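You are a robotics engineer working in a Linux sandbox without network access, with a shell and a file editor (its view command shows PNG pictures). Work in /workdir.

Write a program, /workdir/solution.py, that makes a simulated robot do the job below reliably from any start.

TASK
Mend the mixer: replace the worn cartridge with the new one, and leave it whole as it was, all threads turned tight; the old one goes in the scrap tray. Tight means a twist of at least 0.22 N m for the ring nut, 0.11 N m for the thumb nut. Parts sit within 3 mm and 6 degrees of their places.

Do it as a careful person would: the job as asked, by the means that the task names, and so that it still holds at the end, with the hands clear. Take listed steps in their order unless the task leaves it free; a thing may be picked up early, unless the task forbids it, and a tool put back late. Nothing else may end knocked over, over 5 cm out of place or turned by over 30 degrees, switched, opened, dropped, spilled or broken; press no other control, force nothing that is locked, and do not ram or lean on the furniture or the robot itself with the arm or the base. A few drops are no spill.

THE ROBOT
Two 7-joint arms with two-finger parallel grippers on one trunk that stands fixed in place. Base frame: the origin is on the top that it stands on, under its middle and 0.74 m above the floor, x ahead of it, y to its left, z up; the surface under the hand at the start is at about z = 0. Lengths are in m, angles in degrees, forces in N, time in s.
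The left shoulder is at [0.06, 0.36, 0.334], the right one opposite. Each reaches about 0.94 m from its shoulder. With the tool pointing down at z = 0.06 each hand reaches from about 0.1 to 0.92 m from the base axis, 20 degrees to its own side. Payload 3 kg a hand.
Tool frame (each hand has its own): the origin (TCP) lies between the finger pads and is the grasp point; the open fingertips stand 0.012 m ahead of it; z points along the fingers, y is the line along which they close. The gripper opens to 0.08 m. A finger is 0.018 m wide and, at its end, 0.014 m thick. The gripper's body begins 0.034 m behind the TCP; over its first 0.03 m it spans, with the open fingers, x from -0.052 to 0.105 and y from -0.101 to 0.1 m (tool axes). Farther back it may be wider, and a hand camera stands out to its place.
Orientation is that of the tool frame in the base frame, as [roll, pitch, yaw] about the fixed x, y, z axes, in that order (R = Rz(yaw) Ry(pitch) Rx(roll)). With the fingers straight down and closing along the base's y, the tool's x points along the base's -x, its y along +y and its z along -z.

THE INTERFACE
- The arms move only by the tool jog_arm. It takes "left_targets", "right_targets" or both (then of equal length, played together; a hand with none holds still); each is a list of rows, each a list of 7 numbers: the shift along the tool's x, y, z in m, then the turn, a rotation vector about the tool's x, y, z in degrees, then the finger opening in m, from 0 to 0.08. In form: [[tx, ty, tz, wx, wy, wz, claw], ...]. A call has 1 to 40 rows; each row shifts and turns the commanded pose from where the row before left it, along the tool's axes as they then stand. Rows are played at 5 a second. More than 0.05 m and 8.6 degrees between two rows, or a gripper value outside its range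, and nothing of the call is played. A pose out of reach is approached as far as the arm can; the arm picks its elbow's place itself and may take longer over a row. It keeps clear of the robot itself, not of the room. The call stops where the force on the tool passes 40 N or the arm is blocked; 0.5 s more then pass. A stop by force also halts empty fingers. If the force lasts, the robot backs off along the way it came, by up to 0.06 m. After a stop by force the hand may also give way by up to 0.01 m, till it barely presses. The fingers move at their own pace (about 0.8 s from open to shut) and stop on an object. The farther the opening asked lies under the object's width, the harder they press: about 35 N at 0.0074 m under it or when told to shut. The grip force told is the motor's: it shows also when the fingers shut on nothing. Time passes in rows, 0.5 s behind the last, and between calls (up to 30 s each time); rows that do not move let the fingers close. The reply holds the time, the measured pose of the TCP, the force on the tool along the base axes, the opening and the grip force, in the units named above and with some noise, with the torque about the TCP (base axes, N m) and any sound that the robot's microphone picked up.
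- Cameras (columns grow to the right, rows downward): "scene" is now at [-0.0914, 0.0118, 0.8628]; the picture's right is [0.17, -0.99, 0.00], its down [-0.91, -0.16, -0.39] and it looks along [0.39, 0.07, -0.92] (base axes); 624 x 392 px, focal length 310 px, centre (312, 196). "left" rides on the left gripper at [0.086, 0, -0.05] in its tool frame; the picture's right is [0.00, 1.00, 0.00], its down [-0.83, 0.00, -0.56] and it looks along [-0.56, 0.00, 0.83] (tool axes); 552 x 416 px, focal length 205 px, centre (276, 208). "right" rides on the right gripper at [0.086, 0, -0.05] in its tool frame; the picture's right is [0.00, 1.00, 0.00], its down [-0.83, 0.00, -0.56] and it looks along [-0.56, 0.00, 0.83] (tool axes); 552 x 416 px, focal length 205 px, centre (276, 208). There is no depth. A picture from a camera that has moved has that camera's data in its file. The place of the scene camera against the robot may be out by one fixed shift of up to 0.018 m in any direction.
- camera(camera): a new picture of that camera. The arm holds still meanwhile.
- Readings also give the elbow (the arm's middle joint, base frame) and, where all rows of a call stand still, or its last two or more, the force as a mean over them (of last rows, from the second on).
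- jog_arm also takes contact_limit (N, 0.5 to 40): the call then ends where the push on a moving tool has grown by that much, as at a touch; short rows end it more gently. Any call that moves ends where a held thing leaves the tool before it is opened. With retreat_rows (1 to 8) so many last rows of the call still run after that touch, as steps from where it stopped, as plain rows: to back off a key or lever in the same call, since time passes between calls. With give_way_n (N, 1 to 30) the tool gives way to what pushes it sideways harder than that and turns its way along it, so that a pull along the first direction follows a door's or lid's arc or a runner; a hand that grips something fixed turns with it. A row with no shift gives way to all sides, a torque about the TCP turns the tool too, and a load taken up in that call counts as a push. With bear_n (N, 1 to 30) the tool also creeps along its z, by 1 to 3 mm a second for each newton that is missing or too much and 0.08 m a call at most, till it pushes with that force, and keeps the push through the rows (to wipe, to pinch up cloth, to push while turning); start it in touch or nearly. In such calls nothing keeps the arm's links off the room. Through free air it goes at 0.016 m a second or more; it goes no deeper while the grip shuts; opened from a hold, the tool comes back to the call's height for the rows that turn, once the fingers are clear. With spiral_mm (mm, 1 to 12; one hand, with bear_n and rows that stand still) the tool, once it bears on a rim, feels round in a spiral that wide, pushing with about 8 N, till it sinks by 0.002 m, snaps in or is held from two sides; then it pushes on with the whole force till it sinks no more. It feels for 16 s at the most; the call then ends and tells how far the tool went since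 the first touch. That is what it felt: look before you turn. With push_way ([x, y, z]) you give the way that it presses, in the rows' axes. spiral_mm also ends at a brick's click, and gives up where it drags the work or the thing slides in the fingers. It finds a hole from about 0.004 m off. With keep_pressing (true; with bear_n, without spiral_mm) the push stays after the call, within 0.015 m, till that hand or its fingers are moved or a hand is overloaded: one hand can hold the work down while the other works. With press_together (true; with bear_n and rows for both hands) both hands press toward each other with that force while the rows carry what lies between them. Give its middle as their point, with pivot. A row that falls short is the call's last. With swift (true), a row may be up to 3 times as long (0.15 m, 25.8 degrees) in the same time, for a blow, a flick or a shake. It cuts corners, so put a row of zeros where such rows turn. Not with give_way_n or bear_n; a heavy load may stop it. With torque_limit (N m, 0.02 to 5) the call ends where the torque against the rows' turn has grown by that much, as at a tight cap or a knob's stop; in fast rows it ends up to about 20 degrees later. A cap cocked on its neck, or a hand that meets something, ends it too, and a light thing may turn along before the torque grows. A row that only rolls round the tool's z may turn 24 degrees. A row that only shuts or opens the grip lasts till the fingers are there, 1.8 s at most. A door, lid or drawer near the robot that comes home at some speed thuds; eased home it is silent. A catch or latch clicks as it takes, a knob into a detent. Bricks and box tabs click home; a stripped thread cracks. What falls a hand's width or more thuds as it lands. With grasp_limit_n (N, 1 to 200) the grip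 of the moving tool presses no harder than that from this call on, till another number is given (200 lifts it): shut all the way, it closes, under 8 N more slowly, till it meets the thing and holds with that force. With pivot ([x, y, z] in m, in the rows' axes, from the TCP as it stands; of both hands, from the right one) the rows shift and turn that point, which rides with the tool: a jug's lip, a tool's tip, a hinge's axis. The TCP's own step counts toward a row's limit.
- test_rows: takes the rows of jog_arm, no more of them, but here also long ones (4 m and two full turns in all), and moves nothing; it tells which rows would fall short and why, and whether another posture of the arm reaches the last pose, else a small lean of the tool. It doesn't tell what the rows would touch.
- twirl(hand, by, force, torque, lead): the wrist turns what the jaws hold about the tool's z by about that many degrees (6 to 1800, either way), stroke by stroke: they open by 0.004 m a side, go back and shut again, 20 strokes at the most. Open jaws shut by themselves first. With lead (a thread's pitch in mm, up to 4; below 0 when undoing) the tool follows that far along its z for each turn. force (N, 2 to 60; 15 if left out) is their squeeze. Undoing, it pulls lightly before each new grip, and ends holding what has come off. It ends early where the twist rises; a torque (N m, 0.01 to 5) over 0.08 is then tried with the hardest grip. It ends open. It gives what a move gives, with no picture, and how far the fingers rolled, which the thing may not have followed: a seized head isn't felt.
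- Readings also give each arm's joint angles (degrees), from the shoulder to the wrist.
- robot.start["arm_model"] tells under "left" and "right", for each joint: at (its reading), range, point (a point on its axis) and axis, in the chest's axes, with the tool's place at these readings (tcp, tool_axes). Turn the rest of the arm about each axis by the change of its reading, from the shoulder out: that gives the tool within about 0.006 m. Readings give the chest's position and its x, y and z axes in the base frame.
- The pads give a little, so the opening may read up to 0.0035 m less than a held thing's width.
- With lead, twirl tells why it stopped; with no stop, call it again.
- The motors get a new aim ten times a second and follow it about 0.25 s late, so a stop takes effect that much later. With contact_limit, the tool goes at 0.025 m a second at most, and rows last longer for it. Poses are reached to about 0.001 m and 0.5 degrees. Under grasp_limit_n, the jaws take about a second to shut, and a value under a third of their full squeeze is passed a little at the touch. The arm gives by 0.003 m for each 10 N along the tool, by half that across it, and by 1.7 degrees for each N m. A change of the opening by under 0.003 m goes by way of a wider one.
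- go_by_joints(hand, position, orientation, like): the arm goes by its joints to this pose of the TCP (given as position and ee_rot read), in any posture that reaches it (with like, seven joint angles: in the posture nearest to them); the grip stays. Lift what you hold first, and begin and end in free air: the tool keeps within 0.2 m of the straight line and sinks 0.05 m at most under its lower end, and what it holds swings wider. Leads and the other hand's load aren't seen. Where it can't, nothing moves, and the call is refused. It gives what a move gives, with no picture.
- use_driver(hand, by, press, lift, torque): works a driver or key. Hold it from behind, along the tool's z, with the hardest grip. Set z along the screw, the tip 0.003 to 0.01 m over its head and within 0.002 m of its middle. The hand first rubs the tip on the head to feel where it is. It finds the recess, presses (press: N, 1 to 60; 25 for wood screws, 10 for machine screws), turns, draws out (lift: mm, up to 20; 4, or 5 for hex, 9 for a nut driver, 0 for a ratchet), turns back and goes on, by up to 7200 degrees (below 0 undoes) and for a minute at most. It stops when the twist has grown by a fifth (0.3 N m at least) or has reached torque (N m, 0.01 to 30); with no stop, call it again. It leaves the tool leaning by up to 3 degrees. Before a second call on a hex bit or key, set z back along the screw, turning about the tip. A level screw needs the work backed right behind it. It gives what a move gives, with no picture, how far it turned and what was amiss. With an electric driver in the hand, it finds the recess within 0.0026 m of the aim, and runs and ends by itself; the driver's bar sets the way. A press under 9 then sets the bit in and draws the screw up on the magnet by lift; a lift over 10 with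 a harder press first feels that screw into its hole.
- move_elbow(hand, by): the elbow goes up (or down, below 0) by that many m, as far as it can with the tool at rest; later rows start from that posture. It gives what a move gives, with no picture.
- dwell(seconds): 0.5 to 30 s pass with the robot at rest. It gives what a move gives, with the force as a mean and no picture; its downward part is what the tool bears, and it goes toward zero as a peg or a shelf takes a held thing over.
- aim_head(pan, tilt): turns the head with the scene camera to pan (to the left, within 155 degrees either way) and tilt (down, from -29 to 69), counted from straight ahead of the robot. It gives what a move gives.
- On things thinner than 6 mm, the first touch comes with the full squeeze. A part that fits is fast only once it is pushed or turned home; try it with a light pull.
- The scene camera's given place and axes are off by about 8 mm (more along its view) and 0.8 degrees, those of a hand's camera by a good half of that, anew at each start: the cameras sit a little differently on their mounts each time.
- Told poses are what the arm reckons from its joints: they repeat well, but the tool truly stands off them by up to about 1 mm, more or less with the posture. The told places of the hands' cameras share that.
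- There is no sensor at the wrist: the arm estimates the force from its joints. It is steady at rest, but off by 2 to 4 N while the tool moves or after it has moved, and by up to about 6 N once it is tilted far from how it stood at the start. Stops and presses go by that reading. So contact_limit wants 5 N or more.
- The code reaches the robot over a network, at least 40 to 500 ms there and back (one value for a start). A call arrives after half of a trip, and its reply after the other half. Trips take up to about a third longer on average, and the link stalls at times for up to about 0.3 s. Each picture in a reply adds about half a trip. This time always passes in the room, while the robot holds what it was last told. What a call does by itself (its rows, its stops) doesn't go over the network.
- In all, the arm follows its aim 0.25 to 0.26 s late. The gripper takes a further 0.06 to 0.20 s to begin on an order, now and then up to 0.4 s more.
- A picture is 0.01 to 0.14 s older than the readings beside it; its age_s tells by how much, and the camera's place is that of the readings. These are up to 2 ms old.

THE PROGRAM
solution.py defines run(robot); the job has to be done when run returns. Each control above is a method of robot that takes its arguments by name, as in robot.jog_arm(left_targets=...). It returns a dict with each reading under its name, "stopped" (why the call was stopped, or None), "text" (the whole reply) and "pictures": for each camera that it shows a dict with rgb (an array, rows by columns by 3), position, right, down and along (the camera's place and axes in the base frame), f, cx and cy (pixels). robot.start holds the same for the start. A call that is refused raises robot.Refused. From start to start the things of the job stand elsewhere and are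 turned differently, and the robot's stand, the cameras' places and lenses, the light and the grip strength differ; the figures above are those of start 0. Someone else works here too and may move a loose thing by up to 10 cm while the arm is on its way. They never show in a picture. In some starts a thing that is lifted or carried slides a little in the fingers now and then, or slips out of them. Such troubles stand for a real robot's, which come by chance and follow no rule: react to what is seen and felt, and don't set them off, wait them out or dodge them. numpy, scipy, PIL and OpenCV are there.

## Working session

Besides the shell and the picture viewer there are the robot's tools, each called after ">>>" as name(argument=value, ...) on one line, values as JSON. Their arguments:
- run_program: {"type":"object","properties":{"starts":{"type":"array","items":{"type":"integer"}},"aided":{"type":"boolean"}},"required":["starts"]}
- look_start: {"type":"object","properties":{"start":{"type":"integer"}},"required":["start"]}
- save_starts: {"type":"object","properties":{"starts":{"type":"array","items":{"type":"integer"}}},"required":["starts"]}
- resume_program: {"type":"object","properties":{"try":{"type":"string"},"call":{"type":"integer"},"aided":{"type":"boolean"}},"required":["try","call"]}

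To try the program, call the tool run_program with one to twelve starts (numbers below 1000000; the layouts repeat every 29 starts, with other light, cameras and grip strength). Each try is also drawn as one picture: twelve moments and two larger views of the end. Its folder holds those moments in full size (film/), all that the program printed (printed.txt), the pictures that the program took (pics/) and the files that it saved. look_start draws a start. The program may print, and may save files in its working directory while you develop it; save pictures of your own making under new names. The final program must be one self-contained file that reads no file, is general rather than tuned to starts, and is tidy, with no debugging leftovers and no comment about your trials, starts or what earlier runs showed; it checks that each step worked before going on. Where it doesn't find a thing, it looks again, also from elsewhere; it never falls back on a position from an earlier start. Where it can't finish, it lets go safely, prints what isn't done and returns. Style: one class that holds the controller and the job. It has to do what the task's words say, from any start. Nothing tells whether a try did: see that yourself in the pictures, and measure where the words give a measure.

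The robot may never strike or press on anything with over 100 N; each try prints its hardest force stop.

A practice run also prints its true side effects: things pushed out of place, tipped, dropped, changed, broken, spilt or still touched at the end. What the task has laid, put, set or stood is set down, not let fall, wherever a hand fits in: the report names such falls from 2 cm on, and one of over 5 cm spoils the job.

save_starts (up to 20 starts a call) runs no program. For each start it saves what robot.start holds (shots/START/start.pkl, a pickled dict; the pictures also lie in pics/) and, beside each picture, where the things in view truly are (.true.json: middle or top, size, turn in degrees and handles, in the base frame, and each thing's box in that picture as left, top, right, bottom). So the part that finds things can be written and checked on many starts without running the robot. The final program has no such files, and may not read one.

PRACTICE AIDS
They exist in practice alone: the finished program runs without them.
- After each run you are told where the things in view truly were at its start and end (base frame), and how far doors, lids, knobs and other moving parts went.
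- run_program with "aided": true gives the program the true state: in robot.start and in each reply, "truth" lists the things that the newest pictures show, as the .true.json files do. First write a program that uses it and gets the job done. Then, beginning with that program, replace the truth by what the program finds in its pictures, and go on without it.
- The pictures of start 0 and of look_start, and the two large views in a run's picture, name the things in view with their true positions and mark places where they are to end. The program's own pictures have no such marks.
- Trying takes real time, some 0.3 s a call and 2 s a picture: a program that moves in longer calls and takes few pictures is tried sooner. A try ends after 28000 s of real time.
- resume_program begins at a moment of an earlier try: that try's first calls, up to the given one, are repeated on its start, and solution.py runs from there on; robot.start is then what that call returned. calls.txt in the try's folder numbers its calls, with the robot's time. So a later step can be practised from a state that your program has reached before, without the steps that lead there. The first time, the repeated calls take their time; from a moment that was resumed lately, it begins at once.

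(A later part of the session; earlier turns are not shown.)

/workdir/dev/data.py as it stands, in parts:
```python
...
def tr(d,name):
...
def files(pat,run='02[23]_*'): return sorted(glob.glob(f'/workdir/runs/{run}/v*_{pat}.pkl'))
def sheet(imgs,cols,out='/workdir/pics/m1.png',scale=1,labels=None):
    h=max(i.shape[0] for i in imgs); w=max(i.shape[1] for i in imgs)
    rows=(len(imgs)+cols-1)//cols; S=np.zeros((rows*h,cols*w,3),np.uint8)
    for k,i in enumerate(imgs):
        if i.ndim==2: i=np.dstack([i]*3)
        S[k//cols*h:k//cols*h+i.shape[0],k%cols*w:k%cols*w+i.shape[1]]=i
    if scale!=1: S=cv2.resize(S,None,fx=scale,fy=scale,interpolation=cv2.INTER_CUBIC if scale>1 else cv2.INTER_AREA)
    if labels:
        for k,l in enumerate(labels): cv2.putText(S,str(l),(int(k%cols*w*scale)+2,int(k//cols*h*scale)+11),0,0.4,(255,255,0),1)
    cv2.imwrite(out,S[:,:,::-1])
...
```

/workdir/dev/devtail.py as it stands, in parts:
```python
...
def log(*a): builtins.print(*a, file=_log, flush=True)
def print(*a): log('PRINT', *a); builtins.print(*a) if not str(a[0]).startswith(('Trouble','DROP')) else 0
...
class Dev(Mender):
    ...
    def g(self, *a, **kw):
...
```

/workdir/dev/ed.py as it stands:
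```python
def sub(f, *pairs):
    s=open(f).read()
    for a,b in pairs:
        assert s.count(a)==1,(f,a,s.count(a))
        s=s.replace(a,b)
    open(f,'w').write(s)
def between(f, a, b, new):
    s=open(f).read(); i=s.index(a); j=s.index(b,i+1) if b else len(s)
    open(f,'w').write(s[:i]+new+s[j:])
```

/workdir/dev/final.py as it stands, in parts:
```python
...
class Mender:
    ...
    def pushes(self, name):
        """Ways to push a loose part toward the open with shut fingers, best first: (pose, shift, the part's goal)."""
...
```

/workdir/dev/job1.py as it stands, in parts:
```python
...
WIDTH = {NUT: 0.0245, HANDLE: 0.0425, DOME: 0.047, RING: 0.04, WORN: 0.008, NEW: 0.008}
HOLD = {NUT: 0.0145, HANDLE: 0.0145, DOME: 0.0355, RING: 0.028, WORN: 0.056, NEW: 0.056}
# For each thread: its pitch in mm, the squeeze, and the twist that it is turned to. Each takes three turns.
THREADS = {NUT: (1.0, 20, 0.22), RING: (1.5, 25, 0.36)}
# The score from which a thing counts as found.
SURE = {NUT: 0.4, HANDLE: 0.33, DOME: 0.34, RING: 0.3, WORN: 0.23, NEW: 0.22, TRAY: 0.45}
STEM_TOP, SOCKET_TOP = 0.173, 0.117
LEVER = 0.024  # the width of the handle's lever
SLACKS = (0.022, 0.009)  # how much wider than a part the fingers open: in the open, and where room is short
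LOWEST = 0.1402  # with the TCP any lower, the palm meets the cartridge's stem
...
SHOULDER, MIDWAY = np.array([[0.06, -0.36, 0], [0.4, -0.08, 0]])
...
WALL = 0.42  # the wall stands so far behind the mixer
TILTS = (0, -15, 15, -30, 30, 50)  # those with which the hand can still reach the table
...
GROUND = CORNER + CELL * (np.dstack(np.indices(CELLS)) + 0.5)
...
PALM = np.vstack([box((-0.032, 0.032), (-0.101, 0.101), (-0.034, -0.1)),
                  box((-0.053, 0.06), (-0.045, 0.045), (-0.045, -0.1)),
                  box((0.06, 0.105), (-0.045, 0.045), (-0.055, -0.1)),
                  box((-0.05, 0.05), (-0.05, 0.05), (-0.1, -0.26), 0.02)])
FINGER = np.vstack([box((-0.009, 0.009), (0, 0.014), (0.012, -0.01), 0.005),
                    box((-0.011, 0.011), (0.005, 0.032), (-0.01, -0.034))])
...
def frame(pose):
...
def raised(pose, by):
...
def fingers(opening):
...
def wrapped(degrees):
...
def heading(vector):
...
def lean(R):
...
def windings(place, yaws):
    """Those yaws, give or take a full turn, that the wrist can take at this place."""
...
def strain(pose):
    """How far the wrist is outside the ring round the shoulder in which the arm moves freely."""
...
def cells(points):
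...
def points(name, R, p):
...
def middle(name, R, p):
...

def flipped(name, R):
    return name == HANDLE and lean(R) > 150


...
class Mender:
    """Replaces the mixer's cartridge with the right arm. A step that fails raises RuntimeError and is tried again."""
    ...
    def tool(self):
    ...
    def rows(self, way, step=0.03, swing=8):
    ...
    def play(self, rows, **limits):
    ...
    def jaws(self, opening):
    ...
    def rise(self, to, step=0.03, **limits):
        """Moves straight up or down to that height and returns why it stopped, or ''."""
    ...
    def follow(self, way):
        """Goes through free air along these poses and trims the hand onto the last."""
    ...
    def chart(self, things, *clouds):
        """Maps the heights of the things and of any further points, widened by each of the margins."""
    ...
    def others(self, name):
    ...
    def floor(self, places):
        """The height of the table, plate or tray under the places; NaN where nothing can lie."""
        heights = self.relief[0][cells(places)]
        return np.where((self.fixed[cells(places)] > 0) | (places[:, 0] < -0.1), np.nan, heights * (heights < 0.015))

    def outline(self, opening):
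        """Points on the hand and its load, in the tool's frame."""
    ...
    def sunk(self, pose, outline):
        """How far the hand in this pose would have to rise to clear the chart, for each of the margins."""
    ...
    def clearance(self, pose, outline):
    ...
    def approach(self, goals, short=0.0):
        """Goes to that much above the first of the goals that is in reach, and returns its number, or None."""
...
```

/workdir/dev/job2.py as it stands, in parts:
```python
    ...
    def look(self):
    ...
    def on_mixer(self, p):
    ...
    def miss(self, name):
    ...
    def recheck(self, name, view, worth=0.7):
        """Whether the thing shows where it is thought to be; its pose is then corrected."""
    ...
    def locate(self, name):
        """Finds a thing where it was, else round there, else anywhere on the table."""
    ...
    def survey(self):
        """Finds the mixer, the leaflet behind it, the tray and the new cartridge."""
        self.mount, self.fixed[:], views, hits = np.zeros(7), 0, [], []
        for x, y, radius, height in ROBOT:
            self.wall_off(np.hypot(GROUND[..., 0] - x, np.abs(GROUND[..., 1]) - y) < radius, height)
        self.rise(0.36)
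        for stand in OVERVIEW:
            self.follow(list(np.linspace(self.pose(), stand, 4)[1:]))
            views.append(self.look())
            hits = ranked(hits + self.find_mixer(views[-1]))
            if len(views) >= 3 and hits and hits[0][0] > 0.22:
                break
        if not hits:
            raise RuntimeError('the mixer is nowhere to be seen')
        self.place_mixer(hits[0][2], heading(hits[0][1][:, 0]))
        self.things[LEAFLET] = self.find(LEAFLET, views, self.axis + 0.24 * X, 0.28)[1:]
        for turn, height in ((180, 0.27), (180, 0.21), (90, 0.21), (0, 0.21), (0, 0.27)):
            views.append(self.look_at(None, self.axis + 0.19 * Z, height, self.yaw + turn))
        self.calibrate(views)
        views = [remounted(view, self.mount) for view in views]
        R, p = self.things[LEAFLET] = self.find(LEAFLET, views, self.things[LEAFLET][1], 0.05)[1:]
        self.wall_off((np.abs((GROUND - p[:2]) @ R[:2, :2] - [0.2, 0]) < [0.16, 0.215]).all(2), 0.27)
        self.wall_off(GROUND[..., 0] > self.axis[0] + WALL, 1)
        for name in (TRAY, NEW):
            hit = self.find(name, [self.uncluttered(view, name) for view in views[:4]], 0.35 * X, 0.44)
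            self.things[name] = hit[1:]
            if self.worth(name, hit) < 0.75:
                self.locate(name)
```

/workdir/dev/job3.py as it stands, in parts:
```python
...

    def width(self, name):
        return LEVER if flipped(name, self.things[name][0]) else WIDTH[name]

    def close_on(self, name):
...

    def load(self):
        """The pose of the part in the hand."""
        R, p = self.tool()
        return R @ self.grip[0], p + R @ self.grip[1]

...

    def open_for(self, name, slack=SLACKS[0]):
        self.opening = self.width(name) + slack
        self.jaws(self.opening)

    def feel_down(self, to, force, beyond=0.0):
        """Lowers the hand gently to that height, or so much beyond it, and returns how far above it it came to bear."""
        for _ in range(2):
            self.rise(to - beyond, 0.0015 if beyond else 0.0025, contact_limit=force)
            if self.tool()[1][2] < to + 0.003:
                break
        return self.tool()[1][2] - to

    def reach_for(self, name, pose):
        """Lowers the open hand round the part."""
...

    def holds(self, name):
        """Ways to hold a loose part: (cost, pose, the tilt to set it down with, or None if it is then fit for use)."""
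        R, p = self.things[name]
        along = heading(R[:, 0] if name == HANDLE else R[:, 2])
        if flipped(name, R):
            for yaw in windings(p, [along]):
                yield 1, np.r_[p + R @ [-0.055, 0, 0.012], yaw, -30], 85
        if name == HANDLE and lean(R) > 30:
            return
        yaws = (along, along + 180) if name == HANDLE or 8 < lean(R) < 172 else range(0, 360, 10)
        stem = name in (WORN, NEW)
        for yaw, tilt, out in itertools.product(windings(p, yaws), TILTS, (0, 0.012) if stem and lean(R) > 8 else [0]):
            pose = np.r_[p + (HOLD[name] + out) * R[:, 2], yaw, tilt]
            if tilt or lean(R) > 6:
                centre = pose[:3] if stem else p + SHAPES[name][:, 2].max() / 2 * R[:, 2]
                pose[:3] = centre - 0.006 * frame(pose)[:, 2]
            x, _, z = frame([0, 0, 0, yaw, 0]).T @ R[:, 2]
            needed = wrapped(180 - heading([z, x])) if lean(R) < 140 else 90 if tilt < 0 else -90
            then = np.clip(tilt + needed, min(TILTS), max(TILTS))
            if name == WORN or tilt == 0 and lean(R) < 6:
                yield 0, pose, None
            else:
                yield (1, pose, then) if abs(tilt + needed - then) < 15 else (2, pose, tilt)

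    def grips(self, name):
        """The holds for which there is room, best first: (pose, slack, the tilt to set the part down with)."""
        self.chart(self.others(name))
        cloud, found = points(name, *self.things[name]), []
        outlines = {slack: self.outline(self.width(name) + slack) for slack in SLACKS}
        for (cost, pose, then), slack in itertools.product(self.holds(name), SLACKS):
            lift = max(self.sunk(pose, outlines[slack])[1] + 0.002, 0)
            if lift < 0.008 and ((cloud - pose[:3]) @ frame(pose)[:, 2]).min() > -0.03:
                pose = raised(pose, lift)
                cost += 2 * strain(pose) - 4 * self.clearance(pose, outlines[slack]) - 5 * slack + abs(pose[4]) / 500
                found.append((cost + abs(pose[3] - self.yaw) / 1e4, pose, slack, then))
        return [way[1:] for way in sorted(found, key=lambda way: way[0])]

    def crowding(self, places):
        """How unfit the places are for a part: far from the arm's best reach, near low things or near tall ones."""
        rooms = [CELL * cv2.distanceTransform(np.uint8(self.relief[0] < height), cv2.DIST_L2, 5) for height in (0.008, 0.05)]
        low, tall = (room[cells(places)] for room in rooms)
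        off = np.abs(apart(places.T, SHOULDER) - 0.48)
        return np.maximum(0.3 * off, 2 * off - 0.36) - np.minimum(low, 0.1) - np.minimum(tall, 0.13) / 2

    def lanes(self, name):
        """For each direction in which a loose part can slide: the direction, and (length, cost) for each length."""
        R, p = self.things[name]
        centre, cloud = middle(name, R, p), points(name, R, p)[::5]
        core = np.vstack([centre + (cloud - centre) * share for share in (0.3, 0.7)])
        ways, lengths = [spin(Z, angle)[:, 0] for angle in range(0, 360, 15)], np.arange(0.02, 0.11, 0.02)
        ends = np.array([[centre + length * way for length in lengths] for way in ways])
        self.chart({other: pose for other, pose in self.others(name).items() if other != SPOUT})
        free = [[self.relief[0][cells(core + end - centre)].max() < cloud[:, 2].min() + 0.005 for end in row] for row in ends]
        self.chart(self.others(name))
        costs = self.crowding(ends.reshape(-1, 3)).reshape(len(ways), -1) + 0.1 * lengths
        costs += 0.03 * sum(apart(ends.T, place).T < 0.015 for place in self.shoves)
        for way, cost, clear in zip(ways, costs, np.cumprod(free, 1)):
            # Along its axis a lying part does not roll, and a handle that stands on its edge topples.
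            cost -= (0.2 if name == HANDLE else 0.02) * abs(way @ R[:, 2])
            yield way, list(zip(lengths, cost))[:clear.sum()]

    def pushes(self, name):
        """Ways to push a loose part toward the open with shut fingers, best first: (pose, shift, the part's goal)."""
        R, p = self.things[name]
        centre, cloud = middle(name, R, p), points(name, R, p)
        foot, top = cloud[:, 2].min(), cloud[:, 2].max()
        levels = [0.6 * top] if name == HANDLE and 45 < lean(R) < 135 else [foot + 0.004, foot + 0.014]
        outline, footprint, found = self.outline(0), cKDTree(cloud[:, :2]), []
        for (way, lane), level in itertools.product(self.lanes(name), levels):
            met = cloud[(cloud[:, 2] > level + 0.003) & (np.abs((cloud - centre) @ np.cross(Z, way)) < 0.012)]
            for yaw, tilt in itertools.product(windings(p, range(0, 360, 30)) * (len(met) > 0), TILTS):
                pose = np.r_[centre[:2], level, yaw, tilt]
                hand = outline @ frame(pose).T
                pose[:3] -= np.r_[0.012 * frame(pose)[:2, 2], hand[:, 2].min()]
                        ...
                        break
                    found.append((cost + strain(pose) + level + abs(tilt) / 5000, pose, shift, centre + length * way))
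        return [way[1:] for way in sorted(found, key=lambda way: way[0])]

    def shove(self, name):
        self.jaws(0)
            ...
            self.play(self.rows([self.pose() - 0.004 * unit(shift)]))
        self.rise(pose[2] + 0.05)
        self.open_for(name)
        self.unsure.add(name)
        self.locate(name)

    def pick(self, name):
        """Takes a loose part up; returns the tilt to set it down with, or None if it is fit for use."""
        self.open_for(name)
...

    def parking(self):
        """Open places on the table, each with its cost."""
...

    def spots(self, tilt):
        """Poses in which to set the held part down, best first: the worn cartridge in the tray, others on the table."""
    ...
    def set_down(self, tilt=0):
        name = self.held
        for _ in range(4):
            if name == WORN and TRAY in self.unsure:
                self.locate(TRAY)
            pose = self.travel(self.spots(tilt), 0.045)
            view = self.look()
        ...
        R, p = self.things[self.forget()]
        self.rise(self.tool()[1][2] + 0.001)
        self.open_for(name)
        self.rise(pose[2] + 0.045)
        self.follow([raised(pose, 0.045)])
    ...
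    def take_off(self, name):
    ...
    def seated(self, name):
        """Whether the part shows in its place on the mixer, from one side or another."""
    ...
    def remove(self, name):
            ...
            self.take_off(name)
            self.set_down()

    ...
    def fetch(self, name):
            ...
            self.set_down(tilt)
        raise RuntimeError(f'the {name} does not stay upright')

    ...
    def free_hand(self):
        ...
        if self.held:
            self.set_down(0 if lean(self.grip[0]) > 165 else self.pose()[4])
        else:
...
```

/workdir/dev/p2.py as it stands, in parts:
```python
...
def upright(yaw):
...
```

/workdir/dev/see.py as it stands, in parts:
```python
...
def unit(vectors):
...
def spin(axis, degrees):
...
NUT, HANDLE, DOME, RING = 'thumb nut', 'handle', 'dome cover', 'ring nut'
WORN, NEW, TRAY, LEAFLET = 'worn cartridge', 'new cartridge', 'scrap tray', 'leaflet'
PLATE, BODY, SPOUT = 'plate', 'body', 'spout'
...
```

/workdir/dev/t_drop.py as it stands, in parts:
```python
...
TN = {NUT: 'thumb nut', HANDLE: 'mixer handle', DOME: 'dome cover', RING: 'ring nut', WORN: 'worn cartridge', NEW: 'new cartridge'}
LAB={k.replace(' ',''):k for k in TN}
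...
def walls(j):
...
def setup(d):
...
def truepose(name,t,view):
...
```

```bash
cd /workdir/dev; mkdir -p bak; cp job1.py job2.py job3.py see.py bak/; python - <<'EOF'
from ed import *
sub('job1.py',
("WORN: 0.23, NEW: 0.22, TRAY: 0.45}", "WORN: 0.2, NEW: 0.2, TRAY: 0.45}"),
("LEVER = 0.024  # the width of the handle's lever\n", ""),
("# For each thread: its pitch", """# Where a part that has fallen is pinched: the point, the axes of the part along which the fingers may close,
# and how many degrees askew it may lie, for closing turns it straight.
PINCHES = {NUT: [(0.008 * Z, X + Y, 16)], DOME: [(0.017 * Z, X + Y, 16)], RING: [(0.012 * Z, X + Y, 16)],
           HANDLE: [(0.011 * Z, X + Y, 16), (0.011 * Z, Z, 16), (0.014 * Z - 0.055 * X, Y, 16)]}
PINCHES[WORN] = PINCHES[NEW] = [(0.022 * Z, X + Y, 31), (0.058 * Z, X + Y, 46), (0.067 * Z, X + Y, 31)]
# The lean from which a part that is let go still falls back on its foot.
TIPPING = {NUT: 38, HANDLE: 66, DOME: 33, RING: 38, WORN: 12, NEW: 12}
# For each thread: its pitch"""),
("""def flipped(name, R):
    return name == HANDLE and lean(R) > 150
""", '''def settled(name, R):
    """The lean at which a part comes to rest that is let go turned by R: 0, 90 or 180."""
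    if name == HANDLE and abs(R[2, 1]) < 0.7:
        return 180 * (lean(R) > TIPPING[name])
    return 90 * int(lean(R) > TIPPING[name]) + 90 * int(lean(R) > 180 - TIPPING[name])


def landings(name, grip):
    """The tilts with which a part that is held so can be set down, best first: (cost, tilt, the part's last lean)."""
    cloud, hand, found = points(name, *grip)[::3], np.vstack([PALM, FINGER]), []
    for tilt in range(-30, 91, 5):
        R = frame([0, 0, 0, 0, tilt])
        if (cloud @ R[2]).min() < (hand @ R[2]).min() + 0.005:
            last = settled(name, R @ grip[0])
            found.append(((name != WORN) * last / 90 + abs(lean(R @ grip[0]) - last) / 200 + abs(tilt) / 400, tilt, last))
    return sorted(found)
'''),
("""        heights = self.relief[0][cells(places)]
        return np.where((self.fixed[cells(places)] > 0) | (places[:, 0] < -0.1), np.nan, heights * (heights < 0.015))
""", """        heights = self.relief[0][cells(places)]
        barred = (self.fixed[cells(places)] > 0) | (places[:, 0] < 0) | (places[:, 0] > self.axis[0] + WALL - 0.04)
        return np.where(barred, np.nan, heights * (heights < 0.015))
"""))
between('job3.py', "    def width(self, name):", "    def load(self):", '''    def close_on(self, name, grip, width, tolerance=0.003):
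        self.jaws(0)
        self.gap = self.now['right_finger_gap']
        if abs(self.gap - width) > tolerance:
            self.miss(name)
            raise RuntimeError(f'the fingers did not meet the {name}')
        del self.things[name]
        self.held, self.grip, self.misses, self.shoves = name, grip, [], []

''')
between('job3.py', "    def open_for(self, name", "    def feel_down", '''    def open_for(self, width, slack=SLACKS[0]):
        self.opening = width + slack
        self.jaws(self.opening)

''')
between('job3.py', "    def holds(self, name):", "    def crowding", '''    def holds(self, name):
        """Ways to take a loose part: (pose, the part's pose once the fingers are shut, whether it is fit for use)."""
        R, p = self.things[name]
        along = heading(R[:, 0] if name == HANDLE else R[:, 2])
        for yaw in windings(p, (along, along + 180) if name == HANDLE else range(0, 360, 10)) * int(lean(R) < 6):
            yield np.r_[p + HOLD[name] * R[:, 2], yaw, 0], (R, p), True
        for (point, axes, skew), yaw in itertools.product(PINCHES[name], windings(p, along + np.arange(0, 360, 15))):
            closing = spin(Z, yaw)[:, 1] @ R
            askew = np.degrees(np.arccos(min(np.linalg.norm(closing * axes), 1)))
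            T, centre = R @ spin(unit(np.cross(closing * axes, closing)), askew), p + R @ point
            for tilt in TILTS * int(askew < skew):
                pose = np.r_[centre - 0.006 * frame([0, 0, 0, yaw, tilt])[:, 2], yaw, tilt]
                yield pose, (T, centre - T @ point), False

    def overlap(self, cloud):
        """The share of the points that lie inside something charted other than the spout, which stands clear."""
        heights = self.relief[0][cells(cloud)]
        return np.mean((heights > cloud[:, 2] + 0.002) & (np.abs(heights - 0.085) > 0.015))

    def grips(self, name, righting):
        """The holds for which there is room, best first; with righting, only those that bring the part nearer upright.

        Each is (pose, opening, grip, the width between the shut fingers, whether the part is fit for use)."""
        self.chart(self.others(name))
        cloud, found = points(name, *self.things[name]), []
        for pose, straight, ready in self.holds(name):
            R, turned = frame(pose), points(name, *straight)
            before, after = ((piece - pose[:3]) @ R for piece in (cloud, turned))
            wide, y = (piece[(np.abs(piece[:, 0]) < 0.012) & (piece[:, 2] < 0.013), 1] for piece in (before, after))
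            width, span = (WIDTH[name],) * 2 if ready else (np.ptp(y), 2 * np.abs(wide).max())
            if before[:, 2].min() < -0.03 or abs(y.min() + y.max()) > 0.004 or self.overlap(turned) > self.overlap(cloud) + 0.1:
                continue
            for slack in SLACKS:
                outline = self.outline(span + slack)
                lift = max(self.sunk(pose, outline)[1] + 0.002, 0)
                if lift > 0.005 or span + slack > 0.08:
                    continue
                goal = raised(pose, lift)
                grip = R.T @ straight[0], R.T @ (straight[1] - goal[:3])
                cost, _, last = (-1, 0, 0) if ready else min(landings(name, grip), default=(9, 0, 180))
                if not righting or last < settled(name, self.things[name][0]):
                    cost += 4 * np.abs(turned - cloud).max() + 10 * lift + abs(pose[4]) / 500 + abs(pose[3] - self.yaw) / 1e4
                    cost += 2 * strain(goal) - 4 * self.clearance(goal, outline) - 5 * slack
                    found.append((cost, goal, span + slack, grip, width, ready))
        return [way[1:] for way in sorted(found, key=lambda way: way[0])]

''')
sub('job3.py',
("np.arange(0.02, 0.11, 0.02)", "np.arange(0.03, 0.1, 0.02)"),
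("""            cost -= (0.2 if name == HANDLE else 0.02) * abs(way @ R[:, 2])
""", """            cost -= (0.2 if name == HANDLE else 0.02) * (abs(way @ R[:, 2]) - way @ R[:, 2] / 2 * (name == HANDLE))
"""),
("""        centre, cloud = middle(name, R, p), points(name, R, p)
        foot, top = cloud[:, 2].min(), cloud[:, 2].max()
        levels = [0.6 * top] if name == HANDLE and 45 < lean(R) < 135 else [foot + 0.004, foot + 0.014]
""", """        cloud = points(name, R, p)
        foot, top = cloud[:, 2].min(), cloud[:, 2].max()
        levels = [top - 0.009] if name == HANDLE and settled(name, R) == 90 else [foot + 0.004, foot + 0.016]
"""),
("""            met = cloud[(cloud[:, 2] > level + 0.003) & (np.abs((cloud - centre) @ np.cross(Z, way)) < 0.012)]
            for yaw, tilt in itertools.product(windings(p, range(0, 360, 30)) * (len(met) > 0), TILTS):
""", """            met = cloud[cloud[:, 2] > min(level + 0.003, top - 0.003)]
            centre = met.mean(0)
            met = met[np.abs((met - centre) @ np.cross(Z, way)) < 0.012]
            lever = ((centre - met) @ way).max(initial=0)  # a push from far behind the middle slews the part round
            for yaw, tilt in itertools.product(windings(p, range(0, 360, 30)) * (len(met) > 0), TILTS):
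"""),
("""                    found.append((cost + strain(pose) + level + abs(tilt) / 5000, pose, shift, centre + length * way))
""", """                    cost += strain(pose) + level + lever + abs(tilt) / 5000
                    found.append((cost, pose, shift, middle(name, R, p) + length * way))
"""),
("""        self.rise(pose[2] + 0.05)
        self.open_for(name)
""", """        self.rise(pose[2] + 0.05)
        self.open_for(WIDTH[name])
"""))
between('job3.py', "    def pick(self, name):", "    def parking(self):", '''    def pick(self, name, righting=False):
        """Takes a loose part up and returns whether it is then fit for use; where there is no room, shoves it first."""
        self.open_for(WIDTH[name])
        for shoves in range(5):
            ways, (R, p) = self.grips(name, righting and not shoves), self.things[name]
            short = max(points(name, R, p)[:, 2].max() - HOLD[name] + 0.035, 0.045)
            number = self.approach([way[0] for way in ways], short)
            if number is not None:
                break
            self.shove(name)
        else:
            raise RuntimeError(f'there is no room to take the {name}')
        pose, opening, grip, width, ready = ways[number]
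        if not self.recheck(name, self.look(), 1 if ready else 0.7):
            self.miss(name)
            raise RuntimeError(f'the {name} is no longer where it was')
        T, q = self.things[name]
        pose = np.r_[q + T @ R.T @ (pose[:3] - p), pose[3] + heading((T @ R.T)[:, 0]), pose[4]]
        self.open_for(opening, 0)
        self.follow([raised(pose, short)])
        self.reach_for(name, pose)
        self.close_on(name, grip, width, 0.003 if ready else 0.005)
        self.draw_out()
        self.rise(pose[2] + 0.04)
        return ready

    def draw_out(self):
        """Draws the held part out sideways if it lies under the spout."""
        R, p = self.things[SPOUT]
        way = R[:, 1] * np.sign((self.tool()[1] - p) @ R[:, 1])
        cloud = points(self.held, *self.load()) - p
        across = cloud[np.abs(cloud @ R[:, 0] + 0.075) < 0.06] @ way
        if (np.abs(across) < 0.025).any():
            self.rise(self.tool()[1][2] + 0.016)
            self.play(self.rows([self.pose() + np.r_[(0.03 - across.min()) * way, 0, 0]], 0.01), contact_limit=12)

''')
between('job3.py', "    def spots(self, tilt):", "        name = self.held\n        for _ in range(4):", '''    def spots(self):
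        """Poses in which to set the held part down, best first: the worn cartridge in the tray, others on the table."""
        name, now, tilts = self.held, self.pose(), landings(self.held, self.grip)
        tilts = tilts[:2] + [way for way in tilts[2:] if way[1] % 15 == 0 and abs(way[1] - now[4]) < 16]
        if name == WORN:
            self.chart(self.things)
            R, p = self.things[TRAY]
            offsets = itertools.product((-0.03, -0.015, 0, 0.015, 0.03), repeat=2)
            places = [(0.5 * np.hypot(x, y), p + R @ [x, y, 0.005]) for x, y in offsets]
        else:
            places = self.parking()
        outline, found = self.outline(self.gap + SLACKS[0]), []
        for (cost, place), (upset, tilt, last) in itertools.product(places, tilts):
            height = place[2] + 0.001 - (outline @ frame([0, 0, 0, 0, tilt])[2]).min()
            for yaw in windings(place, range(0, 360, 30)):
                pose = np.r_[place[:2], height, yaw, tilt]
                R, room = frame(pose) @ self.grip[0], self.clearance(pose, outline)
                effort = 2 * strain(pose) + abs(yaw - now[3]) / 1e4
                if last and name != WORN:  # it is to be taken again, with the wrist in the middle of its range
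                    again = heading(R[:, 0] if name == HANDLE else -R[:, 2])
                    effort += abs(wrapped(again - heading(place - SHOULDER) - 45)) / 1000
                found += [(cost + upset + effort - 4 * room, pose)] * int(room > 0)
        return [pose for _, pose in sorted(found, key=lambda spot: spot[0])]

    def set_down(self):
''')
sub('job3.py',
("self.spots(tilt)", "self.spots()"),
("""        self.rise(self.tool()[1][2] + 0.001)
        self.open_for(name)
""", """        self.rise(self.tool()[1][2] + 0.001)
        self.open_for(min(self.gap, 0.08 - SLACKS[0]))
"""),
("""        R, p = self.things[name]
        self.open_for(name)
        height = max(""", """        R, p = self.things[name]
        self.open_for(WIDTH[name])
        height = max("""),
("""                break
            self.open_for(name)
            self.follow([np.r_[pose[:3], self.pose()[3:]]])
        self.things[name] = spin(Z, heading(R[:, 0])), self.tool()[1] - HOLD[name] * Z
        self.close_on(name)
""", """                break
            self.open_for(WIDTH[name])
            self.follow([np.r_[pose[:3], self.pose()[3:]]])
        self.close_on(name, (self.tool()[0].T @ spin(Z, heading(R[:, 0])), HOLD[name] * Z), WIDTH[name])
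"""),
("""            self.open_for(name)
            self.rise(LOWEST""", """            self.open_for(WIDTH[name])
            self.rise(LOWEST"""),
("""            self.open_for(name)
            self.follow([start])""", """            self.open_for(WIDTH[name])
            self.follow([start])"""),
("""        self.open_for(name)
        if not self.seated(name):""", """        self.open_for(WIDTH[name])
        if not self.seated(name):"""),
("self.set_down(0 if lean(self.grip[0]) > 165 else self.pose()[4])", "self.set_down()"))
between('job3.py', "        self.locate(name)\n        for _ in range(5):", "        raise RuntimeError(f'the {name} does not stay upright')", '''        self.locate(name)
        righting = False
        for _ in range(6):
            R, p = self.things[name]
            if self.on_mixer(p):
                return self.take_off(name)
            if self.pick(name, righting):
                return None
            self.set_down()
            righting = settled(name, self.things[name][0]) >= max(settled(name, R), 90)
''')
EOF
grep -n "open_for(name)" job*.py; ./build.sh
cat > t_cases.py <<'EOF'
from t_drop import *
import re
def cases():
    out=[]
    for f in sorted(glob.glob('/workdir/runs/03[6-9]_*/log.txt')+glob.glob('/workdir/runs/04*/log.txt')):
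        last=None; seen=[]; ex=False
        for l in open(f):
            m=re.match(r' *picture (\d+)',l)
            if m: last=int(m.group(1))
            m=re.match(r' *= examine -> True ERR \[(.*?)\]',l)
            if m and np.linalg.norm(np.array(m.group(1).split(),float))<12: out.append(glob.glob(f'{os.path.dirname(f)}/v{last:03d}_*')[0])
    return out
def one(f):
    d=load(f); name=LAB.get(d['label'].split('_')[1])
    if not name or d['held']: return
    j,v=setup(d); t=tr(d,TN[name])
    if not t or j.on_mixer(np.array(t['centre'])): return
    R,p=j.things[name]; h=truepose(name,t,v)
    if h is None: return
    j.things[name]=h[1:]
    return dict(f=f[14:].split('_exam')[0],name=name,things=j.things,axis=j.axis,yaw=j.yaw,read=d['read'],tilt=t['tilt'],c=np.array(t['centre']))
if __name__=='__main__':
    with Pool(2) as P: out=[x for x in P.map(one,cases()) if x]
    keep=[]
    for o in out:
        if not any(k['f'].split('/')[0]==o['f'].split('/')[0] and k['name']==o['name'] and np.linalg.norm(k['c']-o['c'])<0.02 for k in keep): keep.append(o)
    pickle.dump(keep,open('cases.pkl','wb')); print(len(out),len(keep))
EOF
time python t_cases.py
```

```text
1209 final.py
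260 80
real	0m54.426s
user	1m35.719s
sys	0m7.254s
```

```bash
cd /workdir/dev; cat > t_plan.py <<'EOF'
from t_drop import *
import time
def mk(o):
    j=Mender(Rb); j.now=o['read']; j.things=dict(o['things']); j.axis=o['axis']; j.yaw=o['yaw']; walls(j); return j
def draw(j,name,pose=None,opening=0,shift=None,S=1100,half=0.16):
    c=middle(name,*j.things[name]); n=int(2*half*S); im=np.full((n,n,3),255,np.uint8)
    px=lambda P: np.c_[(c[1]+half-P[:,1])*S,(c[0]+half-P[:,0])*S].astype(int)
    def put(P,col):
        for q in px(P): cv2.circle(im,tuple(map(int,q)),1,col,-1)
    G=GROUND[j.fixed>0]; put(G[(np.abs(G-c[:2])<half).all(1)],(200,200,200))
    for k,v in j.things.items(): put(points(k,*v),(220,0,0) if k==name else (0,160,0) if k==SPOUT else (90,90,90))
    if pose is not None:
        put(PALM[PALM[:,2]>-0.06]@frame(pose).T+pose[:3],(170,200,255)); put(np.vstack(fingers(opening))[np.vstack(fingers(opening))[:,2]>-0.01]@frame(pose).T+pose[:3],(0,0,255))
        if shift is not None: a,b=px(np.array([pose[:3],pose[:3]+shift[:3]])); cv2.arrowedLine(im,tuple(map(int,a)),tuple(map(int,b)),(255,0,255),2)
    return im
def one(o):
    j=mk(o); name=o['name']; R,p=j.things[name]; t=time.time(); g=j.grips(name,False); t=time.time()-t
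    s='%-18s %-6s lean %3.0f at %s rel %s '%(o['f'][:18],name[:6],lean(R),middle(name,R,p)[:2].round(2),(middle(name,R,p)-j.axis)[:2].round(2))
    if g:
        pose,op,grip,w,ready=g[0]; L=landings(name,grip)
        s+='grips %3d best %s op %.3f w %.3f %s'%(len(g),pose[3:].round(),op,w,'READY' if ready else 'land %s'%(L[0][1:],) if L else 'noland'); im=draw(j,name,pose,op)
    else:
        P=j.pushes(name); s+='PUSHES %d %s'%(len(P),P and (P[0][0][2:].round(3),P[0][1][:2].round(3))); im=draw(j,name,*((P[0][0],0,P[0][1]) if P else ()))
    return s+' %.1fs'%t,im,bool(g),lean(R)
if __name__=='__main__':
    C=pickle.load(open('cases.pkl','rb'))
    with Pool(2) as P: out=P.map(one,C,1)
    for i,o in enumerate(out): print(i,o[0])
    pickle.dump(out,open('plan.pkl','wb'))
EOF
time python t_plan.py
```

```text
0 036_start1/v040    thumb  lean   3 at [ 0.52 -0.3 ] rel [ 0.15 -0.39] grips 210 best [0. 0.] op 0.046 w 0.025 READY 0.4s
1 036_start19/v021   worn c lean   1 at [ 0.2  -0.11] rel [-0.08 -0.29] grips 400 best [0. 0.] op 0.030 w 0.008 READY 0.8s
2 036_start21/v021   worn c lean  90 at [ 0.34 -0.13] rel [-0.04 -0.26] PUSHES 145 (array([ 0.029, 30.   ,  0.   ]), array([ 0.025, -0.093])) 0.1s
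3 036_start6/v049    worn c lean   0 at [ 0.26 -0.18] rel [-0.12 -0.26] grips 400 best [0. 0.] op 0.030 w 0.008 READY 0.8s
4 037_start1/v011    thumb  lean   9 at [ 0.35 -0.05] rel [-0.02 -0.13] grips 128 best [108.   0.] op 0.048 w 0.024 land (0, 0) 0.3s
5 037_start1/v014    handle lean 179 at [ 0.26 -0.05] rel [-0.11 -0.13] grips  98 best [  0. -30.] op 0.046 w 0.024 land (90, np.int64(0)) 0.3s
6 037_start1/v034    dome c lean   2 at [ 0.57 -0.15] rel [ 0.2  -0.23] grips 204 best [0. 0.] op 0.069 w 0.047 READY 0.4s
7 037_start10/v013   handle lean   0 at [0.26 0.11] rel [-0.11 -0.07] PUSHES 185 (array([  0.03,  60.  , -30.  ]), array([-0.018, -0.031])) 0.1s
8 037_start10/v021   worn c lean  89 at [0.27 0.05] rel [-0.1  -0.13] grips  29 best [107.   0.] op 0.047 w 0.025 land (0, 90) 0.2s
9 037_start10/v026   new ca lean  92 at [0.34 0.14] rel [-0.04 -0.04] PUSHES 0 [] 0.1s
10 037_start11/v013   handle lean   4 at [ 0.46 -0.09] rel [ 0.14 -0.27] grips  10 best [-10. -15.] op 0.047 w 0.024 land (-15, np.int64(0)) 0.1s
11 037_start13/v020   worn c lean  87 at [0.31 0.09] rel [-0.01 -0.14] grips   8 best [195.   0.] op 0.029 w 0.007 land (0, 90) 0.2s
12 037_start13/v033   ring n lean  88 at [0.14 0.27] rel [-0.18  0.05] PUSHES 0 [] 0.0s
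13 037_start14/v018   ring n lean   0 at [ 0.55 -0.1 ] rel [ 0.23 -0.23] grips 173 best [40.  0.] op 0.062 w 0.040 READY 0.3s
14 037_start14/v022   worn c lean  88 at [0.47 0.01] rel [ 0.15 -0.12] PUSHES 0 [] 0.1s
15 037_start14/v039   handle lean 175 at [0.25 0.03] rel [-0.07 -0.1 ] grips  24 best [ 95. -30.] op 0.063 w 0.041 land (90, np.int64(0)) 0.1s
16 037_start14/v044   handle lean 178 at [ 0.26 -0.  ] rel [-0.07 -0.13] grips  62 best [ 90. -30.] op 0.062 w 0.040 land (90, np.int64(0)) 0.2s
17 037_start14/v100   handle lean 175 at [ 0.24 -0.02] rel [-0.08 -0.15] grips  60 best [ 99. -30.] op 0.062 w 0.040 land (90, np.int64(0)) 0.1s
18 037_start14/v105   handle lean 178 at [ 0.3  -0.02] rel [-0.03 -0.15] grips 116 best [  4. -30.] op 0.062 w 0.040 land (90, np.int64(0)) 0.3s
19 037_start14/v119   handle lean   3 at [ 0.34 -0.  ] rel [ 0.02 -0.13] grips  82 best [10.  0.] op 0.065 w 0.043 READY 0.2s
20 037_start17/v029   handle lean   2 at [ 0.36 -0.03] rel [-0.01 -0.21] grips  38 best [127.   0.] op 0.065 w 0.043 READY 0.1s
21 037_start17/v032   dome c lean   1 at [0.48 0.08] rel [ 0.1 -0.1] grips 194 best [0. 0.] op 0.069 w 0.047 READY 0.4s
22 037_start2/v034    new ca lean  90 at [0.23 0.18] rel [-0.09 -0.05] PUSHES 3 (array([  0.018,  90.   , -15.   ]), array([-0.025,  0.025])) 0.2s
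23 037_start22/v014   handle lean 173 at [0.28 0.11] rel [-0.09  0.03] PUSHES 26 (array([ 0.026, 90.   , 50.   ]), array([-0.083, -0.048])) 0.1s
24 037_start22/v026   dome c lean  89 at [0.47 0.1 ] rel [0.09 0.02] PUSHES 28 (array([  0.025, 180.   ,   0.   ]), array([-0.   , -0.096])) 0.0s
25 037_start22/v029   ring n lean  91 at [0.25 0.35] rel [-0.13  0.27] grips  16 best [126. -30.] op 0.067 w 0.041 land (55, 0) 0.1s
26 037_start22/v033   worn c lean   0 at [ 0.42 -0.07] rel [ 0.05 -0.15] grips 466 best [10.  0.] op 0.030 w 0.008 READY 0.9s
27 037_start22/v038   new ca lean  91 at [0.3  0.04] rel [-0.07 -0.04] PUSHES 6 (array([  0.031,  90.   , -15.   ]), array([0.   , 0.036])) 0.1s
28 037_start9/v011    thumb  lean   7 at [0.28 0.01] rel [-0.04 -0.11] grips  18 best [51.  0.] op 0.048 w 0.024 land (0, 0) 0.1s
29 038_start29/v036   handle lean   1 at [ 0.53 -0.29] rel [ 0.2  -0.42] grips  30 best [15.  0.] op 0.053 w 0.024 land (0, np.int64(0)) 0.1s
30 038_start29/v039   handle lean   2 at [ 0.54 -0.32] rel [ 0.22 -0.45] grips  46 best [50.  0.] op 0.065 w 0.043 READY 0.1s
31 038_start30/v017   ring n lean   0 at [ 0.51 -0.09] rel [ 0.14 -0.17] grips  45 best [50.  0.] op 0.062 w 0.040 READY 0.2s
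32 038_start30/v021   worn c lean  92 at [ 0.39 -0.11] rel [ 0.02 -0.19] PUSHES 54 (array([0.028, 0.   , 0.   ]), array([0.036, 0.   ])) 0.2s
33 038_start30/v030   ring n lean   1 at [ 0.55 -0.08] rel [ 0.18 -0.16] grips  16 best [ 91. -15.] op 0.063 w 0.041 land (-15, 0) 0.2s
34 038_start33/v016   dome c lean   0 at [0.39 0.05] rel [ 0.07 -0.13] grips 112 best [40.  0.] op 0.069 w 0.047 READY 0.3s
35 038_start35/v021   worn c lean   1 at [ 0.24 -0.18] rel [-0.13 -0.26] grips 384 best [0. 0.] op 0.030 w 0.008 READY 0.8s
36 038_start36/v037   handle lean 177 at [0.22 0.26] rel [-0.15  0.18] grips  70 best [190. -30.] op 0.062 w 0.040 land (90, np.int64(0)) 0.2s
37 038_start37/v023   worn c lean   1 at [ 0.2  -0.14] rel [-0.17 -0.22] grips 380 best [0. 0.] op 0.030 w 0.008 READY 0.8s
38 038_start38/v026   handle lean 172 at [0.16 0.39] rel [-0.16  0.26] grips   6 best [230. -30.] op 0.064 w 0.041 land (90, np.int64(0)) 0.1s
39 038_start38/v032   ring n lean   1 at [0.42 0.01] rel [ 0.09 -0.12] grips  79 best [50.  0.] op 0.062 w 0.040 READY 0.2s
40 038_start40/v020   worn c lean  90 at [0.36 0.08] rel [ 0.04 -0.1 ] grips  17 best [-14.  15.] op 0.029 w 0.007 land (15, 90) 0.2s
41 038_start40/v048   worn c lean  91 at [0.32 0.06] rel [-0.   -0.12] grips 128 best [139.   0.] op 0.029 w 0.007 land (0, 90) 0.4s
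42 038_start40/v053   worn c lean  91 at [ 0.3  -0.07] rel [-0.02 -0.25] PUSHES 294 (array([ 0.029, 30.   ,  0.   ]), array([0.083, 0.048])) 0.1s
43 039_start0/v030    handle lean   1 at [ 0.52 -0.23] rel [ 0.2  -0.36] grips   2 best [-52.  50.] op 0.064 w 0.041 land (50, np.int64(0)) 0.1s
44 039_start0/v033    handle lean   2 at [ 0.56 -0.26] rel [ 0.24 -0.39] grips  26 best [70.  0.] op 0.046 w 0.024 land (0, np.int64(0)) 0.1s
45 039_start0/v039    handle lean 177 at [ 0.5  -0.31] rel [ 0.18 -0.43] grips  62 best [ 60. -30.] op 0.046 w 0.024 land (90, np.int64(0)) 0.2s
46 039_start0/v055    handle lean  92 at [ 0.31 -0.03] rel [-0.01 -0.16] grips  32 best [30.  0.] op 0.045 w 0.022 land (0, 90) 0.1s
47 039_start0/v154    ring n lean   0 at [0.26 0.22] rel [-0.06  0.09] grips  11 best [250.   0.] op 0.062 w 0.040 READY 0.2s
48 039_start0/v164    thumb  lean   6 at [0.29 0.02] rel [-0.04 -0.11] PUSHES 0 [] 0.1s
49 039_start0/v290    dome c lean   3 at [0.36 0.03] rel [ 0.04 -0.1 ] grips  25 best [70.  0.] op 0.069 w 0.047 READY 0.2s
50 039_start0/v299    new ca lean  92 at [0.32 0.01] rel [-0.   -0.12] grips  10 best [ 47. -15.] op 0.079 w 0.007 land (75, 0) 0.2s
51 039_start0/v306    new ca lean  92 at [ 0.32 -0.01] rel [-0.   -0.14] grips  49 best [ 20. -15.] op 0.047 w 0.025 land (65, 0) 0.2s
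52 039_start0/v323    new ca lean  89 at [0.19 0.05] rel [-0.13 -0.08] grips 128 best [59.  0.] op 0.029 w 0.007 land (90, 0) 0.3s
53 039_start12/v020   worn c lean  89 at [0.3  0.06] rel [-0.07 -0.12] PUSHES 0 [] 0.1s
54 039_start12/v144   new ca lean  86 at [0.37 0.03] rel [-0.   -0.15] grips 145 best [ 95. -15.] op 0.029 w 0.007 land (70, 0) 0.3s
55 039_start12/v150   new ca lean  91 at [0.39 0.02] rel [ 0.02 -0.16] grips 137 best [ 89. -15.] op 0.029 w 0.007 land (75, 0) 0.3s
56 039_start12/v305   dome c lean   6 at [ 0.34 -0.05] rel [-0.04 -0.23] grips 170 best [40.  0.] op 0.069 w 0.047 READY 0.3s
57 039_start12/v314   handle lean 175 at [0.18 0.11] rel [-0.19 -0.07] grips  36 best [45.  0.] op 0.064 w 0.041 land (0, np.int64(180)) 0.2s
58 039_start12/v415   thumb  lean  97 at [0.07 0.6 ] rel [-0.3   0.42] grips  50 best [177. -30.] op 0.047 w 0.025 land (55, 0) 0.1s
59 039_start12/v423   ring n lean   1 at [0.27 0.09] rel [-0.1  -0.09] PUSHES 82 (array([  0.027, 240.   ,  30.   ]), array([-0.048, -0.083])) 0.1s
60 039_start12/v427   ring n lean   1 at [ 0.25 -0.  ] rel [-0.12 -0.18] grips 156 best [0. 0.] op 0.062 w 0.040 READY 0.3s
61 039_start15/v021   worn c lean  92 at [ 0.44 -0.07] rel [ 0.07 -0.3 ] grips  27 best [40.  0.] op 0.053 w 0.025 land (0, 90) 0.2s
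62 039_start15/v028   dome c lean   1 at [ 0.15 -0.02] rel [-0.22 -0.25] grips 130 best [130.   0.] op 0.069 w 0.047 READY 0.3s
63 039_start15/v032   dome c lean   2 at [ 0.19 -0.  ] rel [-0.19 -0.24] grips 222 best [0. 0.] op 0.069 w 0.047 READY 0.4s
64 039_start15/v041   new ca lean  91 at [0.23 0.22] rel [-0.14 -0.01] grips   2 best [ 49. -30.] op 0.065 w 0.025 land (-30, 90) 0.1s
65 039_start15/v055   new ca lean  90 at [0.2  0.24] rel [-0.17  0.01] grips   2 best [251.  50.] op 0.057 w 0.025 land (50, 90) 0.1s
66 039_start15/v061   new ca lean  94 at [0.2  0.28] rel [-0.17  0.05] PUSHES 1 (array([  0.031, 240.   ,  50.   ]), array([-0.018,  0.031])) 0.1s
67 039_start15/v116   thumb  lean   4 at [0.3  0.06] rel [-0.07 -0.17] grips 125 best [10.  0.] op 0.046 w 0.025 READY 0.3s
68 039_start15/v125   ring n lean   0 at [0.28 0.12] rel [-0.09 -0.11] grips  27 best [50.  0.] op 0.062 w 0.040 READY 0.2s
69 039_start15/v135   handle lean  91 at [0.24 0.41] rel [-0.14  0.18] grips  42 best [200.   0.] op 0.045 w 0.022 land (0, 90) 0.1s
70 039_start15/v140   handle lean  91 at [0.26 0.35] rel [-0.11  0.12] grips  40 best [15.  0.] op 0.045 w 0.022 land (0, 90) 0.1s
71 039_start15/v166   handle lean  93 at [0.28 0.32] rel [-0.1   0.08] PUSHES 203 (array([ 0.046, 90.   ,  0.   ]), array([-0.   , -0.036])) 0.0s
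72 039_start3/v021    worn c lean  91 at [0.28 0.09] rel [-0.05 -0.09] grips   3 best [48.  0.] op 0.028 w 0.007 land (0, 90) 0.2s
73 039_start5/v020    worn c lean  92 at [0.27 0.01] rel [-0.1  -0.17] grips  34 best [10.  0.] op 0.016 w 0.007 land (0, 90) 0.2s
74 039_start5/v027    worn c lean  88 at [ 0.24 -0.1 ] rel [-0.13 -0.28] grips 218 best [1. 0.] op 0.029 w 0.007 land (0, 90) 0.5s
75 039_start5/v032    dome c lean   1 at [ 0.52 -0.11] rel [ 0.15 -0.29] grips 126 best [40.  0.] op 0.069 w 0.047 READY 0.3s
76 039_start5/v085    ring n lean   1 at [ 0.48 -0.12] rel [ 0.11 -0.29] grips 222 best [10.  0.] op 0.062 w 0.040 READY 0.4s
77 039_start8/v023    worn c lean  93 at [ 0.15 -0.1 ] rel [-0.22 -0.19] grips   8 best [51.  0.] op 0.079 w 0.007 land (5, 90) 0.2s
78 039_start8/v030    new ca lean  88 at [0.33 0.22] rel [-0.04  0.14] grips  65 best [105. -15.] op 0.046 w 0.024 land (65, 0) 0.2s
79 039_start8/v036    new ca lean  92 at [0.3  0.26] rel [-0.07  0.18] grips 161 best [90.  0.] op 0.029 w 0.007 land (90, 0) 0.4s
real	0m21.617s
user	0m41.495s
sys	0m0.388s
```

```bash
cd /workdir/dev; cat > t_sheet.py <<'EOF'
import pickle,sys,cv2,numpy as np
out=pickle.load(open('plan.pkl','rb')); ids=list(map(int,sys.argv[1:])); ims=[]
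for i in ids:
    im=out[i][1].copy(); cv2.putText(im,str(i),(4,16),0,0.6,(0,0,0),2); cv2.rectangle(im,(0,0),(im.shape[1]-1,im.shape[0]-1),(0,0,0)); ims.append(im)
while len(ims)%5: ims.append(ims[0]*0)
cv2.imwrite('/workdir/pics/m1.png',np.vstack([np.hstack(ims[i:i+5]) for i in range(0,len(ims),5)])[:,:,::-1])
EOF
python t_sheet.py 2 7 9 14 22 23 24 27 32 42 48 53 59 64 66 71 50 77 72 15
```

```text
(no output)
```

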